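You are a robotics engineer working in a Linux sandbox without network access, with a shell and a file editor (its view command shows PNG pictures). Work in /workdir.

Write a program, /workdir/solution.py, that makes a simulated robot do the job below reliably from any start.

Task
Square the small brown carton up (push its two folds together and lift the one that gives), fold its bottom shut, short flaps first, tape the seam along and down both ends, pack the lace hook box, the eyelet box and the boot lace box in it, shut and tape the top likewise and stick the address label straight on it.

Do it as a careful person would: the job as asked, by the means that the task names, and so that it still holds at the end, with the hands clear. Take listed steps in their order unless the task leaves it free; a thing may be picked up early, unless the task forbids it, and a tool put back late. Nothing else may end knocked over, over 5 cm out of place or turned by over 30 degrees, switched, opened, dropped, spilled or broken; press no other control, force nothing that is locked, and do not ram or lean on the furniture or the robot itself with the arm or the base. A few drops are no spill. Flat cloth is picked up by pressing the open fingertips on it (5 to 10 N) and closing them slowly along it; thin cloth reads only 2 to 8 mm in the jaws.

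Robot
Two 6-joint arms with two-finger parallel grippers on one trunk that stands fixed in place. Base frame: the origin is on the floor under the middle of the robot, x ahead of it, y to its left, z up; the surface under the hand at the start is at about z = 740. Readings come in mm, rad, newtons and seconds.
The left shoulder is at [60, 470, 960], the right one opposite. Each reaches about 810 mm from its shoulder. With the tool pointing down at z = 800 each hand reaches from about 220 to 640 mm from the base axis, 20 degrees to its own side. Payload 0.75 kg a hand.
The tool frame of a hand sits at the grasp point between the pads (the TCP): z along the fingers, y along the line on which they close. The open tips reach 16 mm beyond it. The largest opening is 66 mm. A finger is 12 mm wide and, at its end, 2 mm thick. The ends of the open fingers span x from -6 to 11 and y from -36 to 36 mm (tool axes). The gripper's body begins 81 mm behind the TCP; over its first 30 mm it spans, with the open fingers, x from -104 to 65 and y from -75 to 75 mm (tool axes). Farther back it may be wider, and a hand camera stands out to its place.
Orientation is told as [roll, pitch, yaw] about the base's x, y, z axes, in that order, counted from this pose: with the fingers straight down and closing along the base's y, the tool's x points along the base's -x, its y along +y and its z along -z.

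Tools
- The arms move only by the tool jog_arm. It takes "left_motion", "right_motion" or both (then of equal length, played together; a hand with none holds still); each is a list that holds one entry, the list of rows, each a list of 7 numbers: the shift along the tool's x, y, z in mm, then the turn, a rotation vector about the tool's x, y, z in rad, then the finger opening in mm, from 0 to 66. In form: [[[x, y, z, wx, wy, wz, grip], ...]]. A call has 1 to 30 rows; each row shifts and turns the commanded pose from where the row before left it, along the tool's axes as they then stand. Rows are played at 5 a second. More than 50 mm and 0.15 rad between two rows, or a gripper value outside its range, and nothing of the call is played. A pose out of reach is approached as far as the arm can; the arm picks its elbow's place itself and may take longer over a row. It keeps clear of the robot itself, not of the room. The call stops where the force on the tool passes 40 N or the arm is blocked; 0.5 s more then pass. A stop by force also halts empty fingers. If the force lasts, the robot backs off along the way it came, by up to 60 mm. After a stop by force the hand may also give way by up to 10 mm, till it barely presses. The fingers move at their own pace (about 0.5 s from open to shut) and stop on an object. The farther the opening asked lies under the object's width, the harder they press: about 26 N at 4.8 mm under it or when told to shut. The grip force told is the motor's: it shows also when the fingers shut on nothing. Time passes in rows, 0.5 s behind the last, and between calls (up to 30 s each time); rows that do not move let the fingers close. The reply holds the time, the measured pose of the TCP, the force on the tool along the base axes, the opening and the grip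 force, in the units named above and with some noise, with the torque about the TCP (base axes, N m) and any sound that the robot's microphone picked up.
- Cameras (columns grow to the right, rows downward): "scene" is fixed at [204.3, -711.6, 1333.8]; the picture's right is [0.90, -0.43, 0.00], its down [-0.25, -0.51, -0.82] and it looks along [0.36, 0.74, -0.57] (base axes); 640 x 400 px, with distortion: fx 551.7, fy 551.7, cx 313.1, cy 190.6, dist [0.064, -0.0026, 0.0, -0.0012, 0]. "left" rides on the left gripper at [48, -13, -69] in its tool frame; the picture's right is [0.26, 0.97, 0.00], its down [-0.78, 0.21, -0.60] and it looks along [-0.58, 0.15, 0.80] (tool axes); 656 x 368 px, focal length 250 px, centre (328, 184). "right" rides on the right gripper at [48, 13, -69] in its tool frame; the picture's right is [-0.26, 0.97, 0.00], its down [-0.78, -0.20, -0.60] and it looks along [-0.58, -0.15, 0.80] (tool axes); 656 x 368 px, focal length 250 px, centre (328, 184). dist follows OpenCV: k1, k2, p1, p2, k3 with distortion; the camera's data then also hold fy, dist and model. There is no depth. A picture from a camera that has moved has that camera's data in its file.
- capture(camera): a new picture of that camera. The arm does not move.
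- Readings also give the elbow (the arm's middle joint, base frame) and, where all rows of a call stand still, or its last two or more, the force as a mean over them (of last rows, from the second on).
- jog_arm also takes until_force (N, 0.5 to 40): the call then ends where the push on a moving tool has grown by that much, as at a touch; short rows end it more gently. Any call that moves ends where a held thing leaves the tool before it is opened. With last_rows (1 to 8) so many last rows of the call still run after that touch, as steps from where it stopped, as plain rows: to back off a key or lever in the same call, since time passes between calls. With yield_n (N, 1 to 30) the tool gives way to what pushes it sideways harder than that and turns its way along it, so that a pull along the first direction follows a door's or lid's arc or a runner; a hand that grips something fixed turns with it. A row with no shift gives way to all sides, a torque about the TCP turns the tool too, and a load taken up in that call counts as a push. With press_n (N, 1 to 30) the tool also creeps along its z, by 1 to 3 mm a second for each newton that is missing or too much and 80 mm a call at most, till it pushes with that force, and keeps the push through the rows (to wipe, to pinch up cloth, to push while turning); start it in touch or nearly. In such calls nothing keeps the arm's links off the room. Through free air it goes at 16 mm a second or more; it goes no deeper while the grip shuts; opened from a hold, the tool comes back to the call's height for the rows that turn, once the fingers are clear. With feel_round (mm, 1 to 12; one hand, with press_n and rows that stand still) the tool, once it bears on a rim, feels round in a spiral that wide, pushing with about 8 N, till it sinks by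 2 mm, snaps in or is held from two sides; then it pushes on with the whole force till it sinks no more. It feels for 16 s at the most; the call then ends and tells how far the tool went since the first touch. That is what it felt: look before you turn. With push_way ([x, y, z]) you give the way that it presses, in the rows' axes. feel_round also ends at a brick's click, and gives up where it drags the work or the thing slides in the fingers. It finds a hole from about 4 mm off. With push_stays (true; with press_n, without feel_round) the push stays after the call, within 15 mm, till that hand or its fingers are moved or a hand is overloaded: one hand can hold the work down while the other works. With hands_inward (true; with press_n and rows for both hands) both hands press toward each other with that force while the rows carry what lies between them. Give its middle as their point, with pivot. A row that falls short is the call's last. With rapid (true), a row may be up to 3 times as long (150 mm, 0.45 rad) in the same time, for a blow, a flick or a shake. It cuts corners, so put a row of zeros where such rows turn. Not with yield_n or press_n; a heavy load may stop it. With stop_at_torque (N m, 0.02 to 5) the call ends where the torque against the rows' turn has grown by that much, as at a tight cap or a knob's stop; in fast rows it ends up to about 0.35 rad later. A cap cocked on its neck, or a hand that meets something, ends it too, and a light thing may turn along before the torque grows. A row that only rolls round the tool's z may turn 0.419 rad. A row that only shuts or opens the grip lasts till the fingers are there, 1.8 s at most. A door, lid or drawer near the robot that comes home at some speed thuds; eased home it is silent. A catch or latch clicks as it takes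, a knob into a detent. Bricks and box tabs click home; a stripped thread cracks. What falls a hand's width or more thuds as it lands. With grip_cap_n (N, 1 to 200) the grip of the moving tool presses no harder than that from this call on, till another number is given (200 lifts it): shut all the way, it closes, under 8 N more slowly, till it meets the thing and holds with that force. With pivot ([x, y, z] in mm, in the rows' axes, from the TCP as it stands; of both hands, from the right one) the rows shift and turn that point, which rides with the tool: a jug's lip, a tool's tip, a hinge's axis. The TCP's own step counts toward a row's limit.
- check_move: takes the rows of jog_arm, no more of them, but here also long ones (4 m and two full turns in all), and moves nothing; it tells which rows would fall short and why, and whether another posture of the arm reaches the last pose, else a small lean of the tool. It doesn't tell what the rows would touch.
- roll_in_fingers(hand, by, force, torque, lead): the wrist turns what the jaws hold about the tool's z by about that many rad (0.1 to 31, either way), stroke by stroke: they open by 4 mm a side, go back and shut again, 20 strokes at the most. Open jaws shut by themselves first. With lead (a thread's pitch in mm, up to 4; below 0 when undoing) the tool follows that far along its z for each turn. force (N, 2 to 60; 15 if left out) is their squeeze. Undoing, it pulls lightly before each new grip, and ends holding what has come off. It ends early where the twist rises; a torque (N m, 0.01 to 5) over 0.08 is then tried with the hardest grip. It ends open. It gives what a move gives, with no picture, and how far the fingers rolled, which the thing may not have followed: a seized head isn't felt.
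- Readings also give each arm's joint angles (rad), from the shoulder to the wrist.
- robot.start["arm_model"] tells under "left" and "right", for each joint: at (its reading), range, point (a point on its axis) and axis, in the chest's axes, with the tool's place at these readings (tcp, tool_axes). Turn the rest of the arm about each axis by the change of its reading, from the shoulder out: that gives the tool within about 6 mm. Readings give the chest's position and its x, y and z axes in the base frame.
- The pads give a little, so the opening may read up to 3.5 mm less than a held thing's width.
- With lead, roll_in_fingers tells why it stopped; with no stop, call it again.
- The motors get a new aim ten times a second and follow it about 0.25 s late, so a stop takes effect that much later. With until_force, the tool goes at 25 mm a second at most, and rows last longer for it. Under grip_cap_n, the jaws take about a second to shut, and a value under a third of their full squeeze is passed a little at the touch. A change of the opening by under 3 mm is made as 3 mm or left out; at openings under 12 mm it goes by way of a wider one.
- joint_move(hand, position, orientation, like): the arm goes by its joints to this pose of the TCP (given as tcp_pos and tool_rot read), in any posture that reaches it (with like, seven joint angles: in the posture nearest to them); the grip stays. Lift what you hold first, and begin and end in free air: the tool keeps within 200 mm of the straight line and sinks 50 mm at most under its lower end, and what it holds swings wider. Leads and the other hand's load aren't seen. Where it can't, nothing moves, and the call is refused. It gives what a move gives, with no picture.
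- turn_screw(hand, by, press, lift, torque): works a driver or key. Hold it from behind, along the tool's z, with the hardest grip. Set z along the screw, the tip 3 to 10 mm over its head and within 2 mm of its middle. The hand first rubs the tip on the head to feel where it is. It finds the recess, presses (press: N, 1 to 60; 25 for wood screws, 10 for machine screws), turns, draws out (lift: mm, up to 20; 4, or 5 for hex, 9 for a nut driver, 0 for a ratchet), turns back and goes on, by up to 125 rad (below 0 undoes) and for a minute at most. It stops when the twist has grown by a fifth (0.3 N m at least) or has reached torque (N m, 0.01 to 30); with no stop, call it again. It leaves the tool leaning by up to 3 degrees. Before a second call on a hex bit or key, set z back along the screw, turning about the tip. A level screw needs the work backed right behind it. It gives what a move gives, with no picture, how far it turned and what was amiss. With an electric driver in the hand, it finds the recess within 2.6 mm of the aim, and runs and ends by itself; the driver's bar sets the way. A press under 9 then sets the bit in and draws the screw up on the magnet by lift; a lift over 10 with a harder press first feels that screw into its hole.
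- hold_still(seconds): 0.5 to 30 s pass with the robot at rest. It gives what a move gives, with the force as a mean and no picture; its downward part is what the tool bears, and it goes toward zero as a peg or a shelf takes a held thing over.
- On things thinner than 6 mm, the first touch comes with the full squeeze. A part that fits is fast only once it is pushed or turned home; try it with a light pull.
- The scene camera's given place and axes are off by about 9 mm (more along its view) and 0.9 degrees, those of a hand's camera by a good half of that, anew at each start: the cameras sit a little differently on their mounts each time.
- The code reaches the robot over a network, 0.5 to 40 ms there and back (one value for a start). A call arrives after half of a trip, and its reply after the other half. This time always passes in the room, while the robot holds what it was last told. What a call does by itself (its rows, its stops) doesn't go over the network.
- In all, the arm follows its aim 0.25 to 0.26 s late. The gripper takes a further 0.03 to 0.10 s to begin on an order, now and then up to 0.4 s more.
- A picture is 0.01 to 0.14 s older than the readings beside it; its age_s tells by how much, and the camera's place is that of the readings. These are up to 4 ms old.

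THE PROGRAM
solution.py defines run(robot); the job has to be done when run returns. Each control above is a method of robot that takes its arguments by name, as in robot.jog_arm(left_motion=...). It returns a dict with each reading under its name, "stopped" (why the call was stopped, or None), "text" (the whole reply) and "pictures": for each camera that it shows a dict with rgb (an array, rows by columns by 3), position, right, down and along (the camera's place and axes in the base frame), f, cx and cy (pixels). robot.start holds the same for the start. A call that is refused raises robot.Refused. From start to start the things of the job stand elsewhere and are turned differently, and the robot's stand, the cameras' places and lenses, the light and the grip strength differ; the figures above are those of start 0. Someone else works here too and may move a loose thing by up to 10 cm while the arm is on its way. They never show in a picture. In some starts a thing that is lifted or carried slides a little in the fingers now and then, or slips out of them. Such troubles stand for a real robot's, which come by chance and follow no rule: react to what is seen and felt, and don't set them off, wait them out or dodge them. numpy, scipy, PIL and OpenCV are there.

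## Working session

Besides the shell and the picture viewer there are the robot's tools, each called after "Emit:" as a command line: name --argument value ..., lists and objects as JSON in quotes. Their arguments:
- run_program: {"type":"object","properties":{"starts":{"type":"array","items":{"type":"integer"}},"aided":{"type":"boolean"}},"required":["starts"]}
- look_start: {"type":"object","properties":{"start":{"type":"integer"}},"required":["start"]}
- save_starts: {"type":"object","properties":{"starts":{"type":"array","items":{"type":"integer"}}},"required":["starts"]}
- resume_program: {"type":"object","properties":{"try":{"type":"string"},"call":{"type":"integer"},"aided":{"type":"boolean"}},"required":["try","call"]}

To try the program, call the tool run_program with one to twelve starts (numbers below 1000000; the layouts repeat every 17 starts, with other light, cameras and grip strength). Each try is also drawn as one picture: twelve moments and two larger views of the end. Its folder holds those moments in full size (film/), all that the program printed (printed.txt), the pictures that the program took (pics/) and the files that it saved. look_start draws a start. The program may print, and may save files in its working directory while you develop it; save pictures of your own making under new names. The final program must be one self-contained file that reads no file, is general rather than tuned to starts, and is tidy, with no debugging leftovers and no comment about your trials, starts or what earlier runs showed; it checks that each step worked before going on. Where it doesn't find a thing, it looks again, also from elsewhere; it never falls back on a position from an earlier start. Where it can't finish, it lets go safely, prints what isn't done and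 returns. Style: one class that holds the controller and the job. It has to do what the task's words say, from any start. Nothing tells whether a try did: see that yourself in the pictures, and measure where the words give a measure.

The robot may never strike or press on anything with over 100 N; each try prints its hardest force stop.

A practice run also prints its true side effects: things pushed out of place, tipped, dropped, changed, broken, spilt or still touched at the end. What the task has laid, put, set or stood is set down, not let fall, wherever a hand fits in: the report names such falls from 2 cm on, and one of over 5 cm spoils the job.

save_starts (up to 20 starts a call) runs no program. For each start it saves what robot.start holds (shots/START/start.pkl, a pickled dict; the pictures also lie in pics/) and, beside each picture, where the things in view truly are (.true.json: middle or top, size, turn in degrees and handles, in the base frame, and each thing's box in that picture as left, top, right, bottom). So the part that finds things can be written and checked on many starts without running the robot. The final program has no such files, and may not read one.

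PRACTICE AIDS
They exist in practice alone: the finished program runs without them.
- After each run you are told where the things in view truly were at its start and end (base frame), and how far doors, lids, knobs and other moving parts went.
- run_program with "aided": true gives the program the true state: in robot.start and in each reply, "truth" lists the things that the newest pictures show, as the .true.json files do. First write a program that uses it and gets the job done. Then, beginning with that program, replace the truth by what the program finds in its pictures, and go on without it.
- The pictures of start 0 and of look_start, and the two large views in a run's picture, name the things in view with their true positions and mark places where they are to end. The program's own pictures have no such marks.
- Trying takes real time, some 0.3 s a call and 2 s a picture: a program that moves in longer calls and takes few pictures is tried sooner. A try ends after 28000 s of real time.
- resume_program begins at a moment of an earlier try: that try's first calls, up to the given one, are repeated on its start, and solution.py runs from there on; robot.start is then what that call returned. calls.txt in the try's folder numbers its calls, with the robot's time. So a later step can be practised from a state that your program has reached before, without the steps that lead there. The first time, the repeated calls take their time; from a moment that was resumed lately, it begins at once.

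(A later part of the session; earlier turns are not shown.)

View /workdir/tmp/v.png

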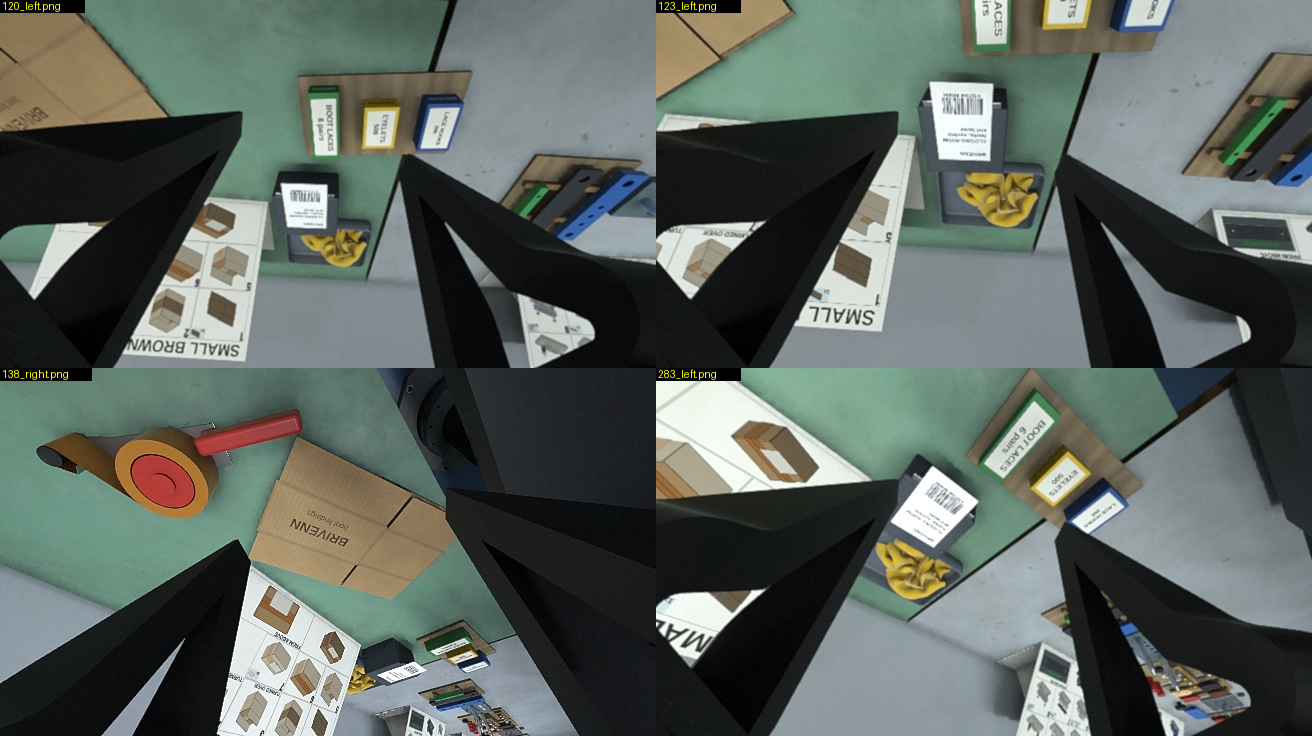

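```bash
cd /workdir && for s in 8 12; do sed -n '/===== square/,/===== stand/p' runs/089_start$s/log.txt | grep -A6 "break_open:.*F\[" | grep "break_open\|settle" | sed -E 's/ L tip\[[^]]*\] m\[[^]]*\] F\[[^]]*\]//; s/TRUE.*//; s/ +/ /g' | cut -c1-110 | head -16; done; sed -n '/===== square/,/===== stand/p' runs/089_start16/log.txt | grep -B6 -A2 "^\[151 " | cut -c1-220
```

```text
[110 233s] .break_open:1098 R tip[399.6 -337.8 747.3] m[-0.1 -0.5 -1.1] F[-11 -4 17] 
[111 234s] .break_open:1100 R tip[400.8 -333.8 754.3] m[1.2 1.5 -2.5] F[-2 -0 -9] 
[112 234s] .settle:470 R tip[401.2 -334.9 757 ] m[1.6 0.4 0.2] F[10 2 -9] 
[113 235s] .settle:470 R tip[398.3 -336.1 757.4] m[-1.3 -0.8 0.6] F[10 1 -8] 
[114 236s] .settle:470 R tip[400.4 -335.2 758.1] m[0.8 0.1 1.3] F[-7 -0 2] 
[115 237s] .break_open:1104 R tip[402 -322.9 760.4] m[2.7 4.5 3.6] F[-8 -2 6] 
[116 239s] .break_open:1104 R tip[398.4 -303.6 761.7] m[-0.5 16.7 4.9] F[-8 -2 4] 
[117 240s] .break_open:1110 R tip[401.3 -316.6 777.8] m[2.3 3.7 0.8] F[3 1 -8] 
[140 279s] .break_open:1098 R tip[401.7 -348.3 747.2] m[-0 -0.8 -1.2] F[-8 -4 14] 
[141 280s] .break_open:1100 R tip[401 -345.5 757.3] m[-0.6 -0 -0.5] F[-0 -0 -9] 
[142 281s] .settle:470 R tip[403.2 -344.6 758.7] m[1.6 0.9 1 ] F[9 1 -8] 
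[143 282s] .settle:470 R tip[401 -345.7 757.4] m[-0.6 -0.2 -0.3] F[9 2 -8] 
[144 282s] .settle:470 R tip[401.1 -346.5 757 ] m[-0.5 -1 -0.7] F[-6 -1 0] 
[145 284s] .break_open:1104 R tip[403.8 -334 760 ] m[2.6 3.5 2.3] F[-8 -2 4] 
[146 285s] .break_open:1104 R tip[402.3 -317.9 762.9] m[1.4 14.7 5.1] F[-9 -2 4] 
[147 286s] .break_open:1110 R tip[402.8 -331.1 776.9] m[1.9 1.5 -0 ] F[5 2 -8] 
[124 270s] .break_open:1098 R tip[451 -441.8 746.6] m[0.4 -1 -1.9] F[-5 0 5] 
[125 272s] .break_open:1100 R tip[453.9 -440.4 760.8] m[3.3 -1.7 4.8] F[4 -1 -6] 
[126 272s] .settle:470 R tip[454.3 -438.6 760.2] m[3.8 0.2 4.2] F[3 1 4] 
[127 273s] .settle:470 R tip[449 -439.7 753.3] m[-1.5 -0.9 -2.8] F[0 -0 2] 
[128 274s] .settle:470 R tip[446.9 -438.2 752.9] m[-3.7 0.6 -3.1] F[-2 -0 -5] 
[129 275s] .break_open:1104 R tip[450.5 -425.3 757.3] m[0 5.5 1.2] F[6 -1 -6] 
[130 276s] .break_open:1104 R tip[447.6 -403.5 759 ] m[-2.8 20.6 3 ] F[6 -2 -6] 
[131 278s] .break_open:1110 R tip[446 -420.5 775.1] m[-4.4 3.6 -1.8] F[-1 1 -8] 
[168 345s] .break_open:1098 R tip[441.5 -445.8 743.5] m[-4.9 0.4 -5 ] F[-5 -1 10] 
[169 346s] .break_open:1100 R tip[444 -443.3 752.6] m[-2.4 0.9 -1.4] F[7 -2 -8] 
[170 347s] .settle:470 R tip[446.9 -443.5 754.1] m[0.5 0.7 0.2] F[-3 2 -6] 
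[171 348s] .settle:470 R tip[447.5 -445.3 754.7] m[1.1 -1.1 0.7] F[7 -1 -7] 
[172 348s] .settle:470 R tip[447.3 -445.6 753.9] m[0.9 -1.4 -0.1] F[11 -4 -7] 
[173 350s] .break_open:1104 R tip[447 -435.8 753.5] m[0.5 0.4 -0.5] F[6 -6 -4] w40.6 g1.7 
[174 351s] .break_open:1104 R tip[448 -433.9 755.8] m[1.4 -0.9 1.9] F[12 -20 -6] w42.4 g7.1 
[175 353s] .break_open:1104 R tip[444.9 -428.1 790.6] m[-1.8 -1.3 2.4] F[-3 -15 -4] w42.0 g6.6 
[145 296s]    .break_open:1098  R tip[347.6 -471.9 747.9] m[0.2 -1.7 -0.5] F[1 -4 14] 
[146 297s]    .break_open:1100  R tip[347.8 -468.3 758.5] m[0.3 -0.2 1.1] F[9 -3 -8] 
[147 298s]    .settle:470  R tip[347.6 -467.2 758.8] m[0.1 0.9 1.4] F[-4 1 2] 
[148 299s]    .settle:470  R tip[346.5 -468.3 755.8] m[-1 -0.2 -1.7] F[-8 3 5] 
[149 300s]    .settle:470  R tip[347.2 -468.8 755.7] m[-0.3 -0.6 -1.7] F[-5 -1 -4] 
[150 301s]    .break_open:1104  L tip[370.3 -137.1 759.3] m[-6 -1.3 2.1] F[-1 5 2] R tip[349.7 -458.4 757.5] m[1.5 1.8 0.1] F[10 -5 -6] 
[151 302s]    .break_open:1104  L tip[357.1 -150.5 766.5] m[-19.2 -14.6  9.3] F[-3 9 0] R tip[347.7 -446.2 759.4] m[-0.8 11.3 2 ] F[8 -3 -7] TRUE [ 364. -229.  742.] -96.0 tilt 0 W 2.0 {}
[152 304s]    .break_open:1110  L tip[367.8 -132.2 756.2] m[-8.4  3.7 -16.1] F[ 6 -18 -9] R tip[344.8 -455.6 775 ] m[-3.6 1.9 -1.9] F[2 0 -8] 
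[159 317s]   measure carton [39, 40] from [ 366.8 -235.4  -94.7    2. ] to [ 366.5 -227.5  -95.2    2.3] sup 0.94 sh 0.99 TRUE [ 364. -229.  742.] -96.0 tilt 0 W 2.0 {}
```

```bash
cd /workdir && wc -l src/*.py && ls dev && cat tmp/stop
```

```text
  319 src/10_head.py
  335 src/20_motion.py
  212 src/30_vision.py
  131 src/40_survey.py
  253 src/50_square.py
  353 src/60_shut.py
  183 src/70_pack.py
   57 src/80_job.py
    4 src/90_run.py
 1847 total
an1.py
an2.py
an3.py
an4.py
an5.py
an6.py
an7.py
b.sh
base0.py
base1.py
bx.py
cal.py
cal2.py
ctl.py
e1.py
e10.py
e11.py
e12.py
e13.py
e14.py
e15.py
e16.py
e17.py
e18.py
e19.py
e2.py
e20.py
e21.py
e22.py
e23.py
e24.py
e25.py
e26.py
e27.py
e28.py
e29.py
e3.py
e30.py
e31.py
e32.py
e4.py
e5.py
e6.py
e7.py
e8.py
e9.py
ed.py
end.sh
errs.py
fl.py
fr.py
fr2.py
g1.py
g2.py
g3.py
g4.py
g5.py
gun.py
harness.py
j1.py
j2.py
j3.py
j4.py
j5.py
j6.py
j7.py
kin.py
kin_inc.py
known.py
last.sh
lay.py
lb.py
lg.sh
ls.sh
mall.sh
mk.sh
mock.py
off.py
og.py
pic.py
pk.py
pre.py
r4.py
r5.py
reach1.py
reach2.py
reach3.py
rl.sh
sheet.py
sq.py
st.py
st.sh
t1.py
t10.py
t11.py
t12.py
t13.py
t14.py
t15.py
t2.py
t3.py
t4.py
t5.py
t6.py
t7.py
t8.py
t9.py
none
```

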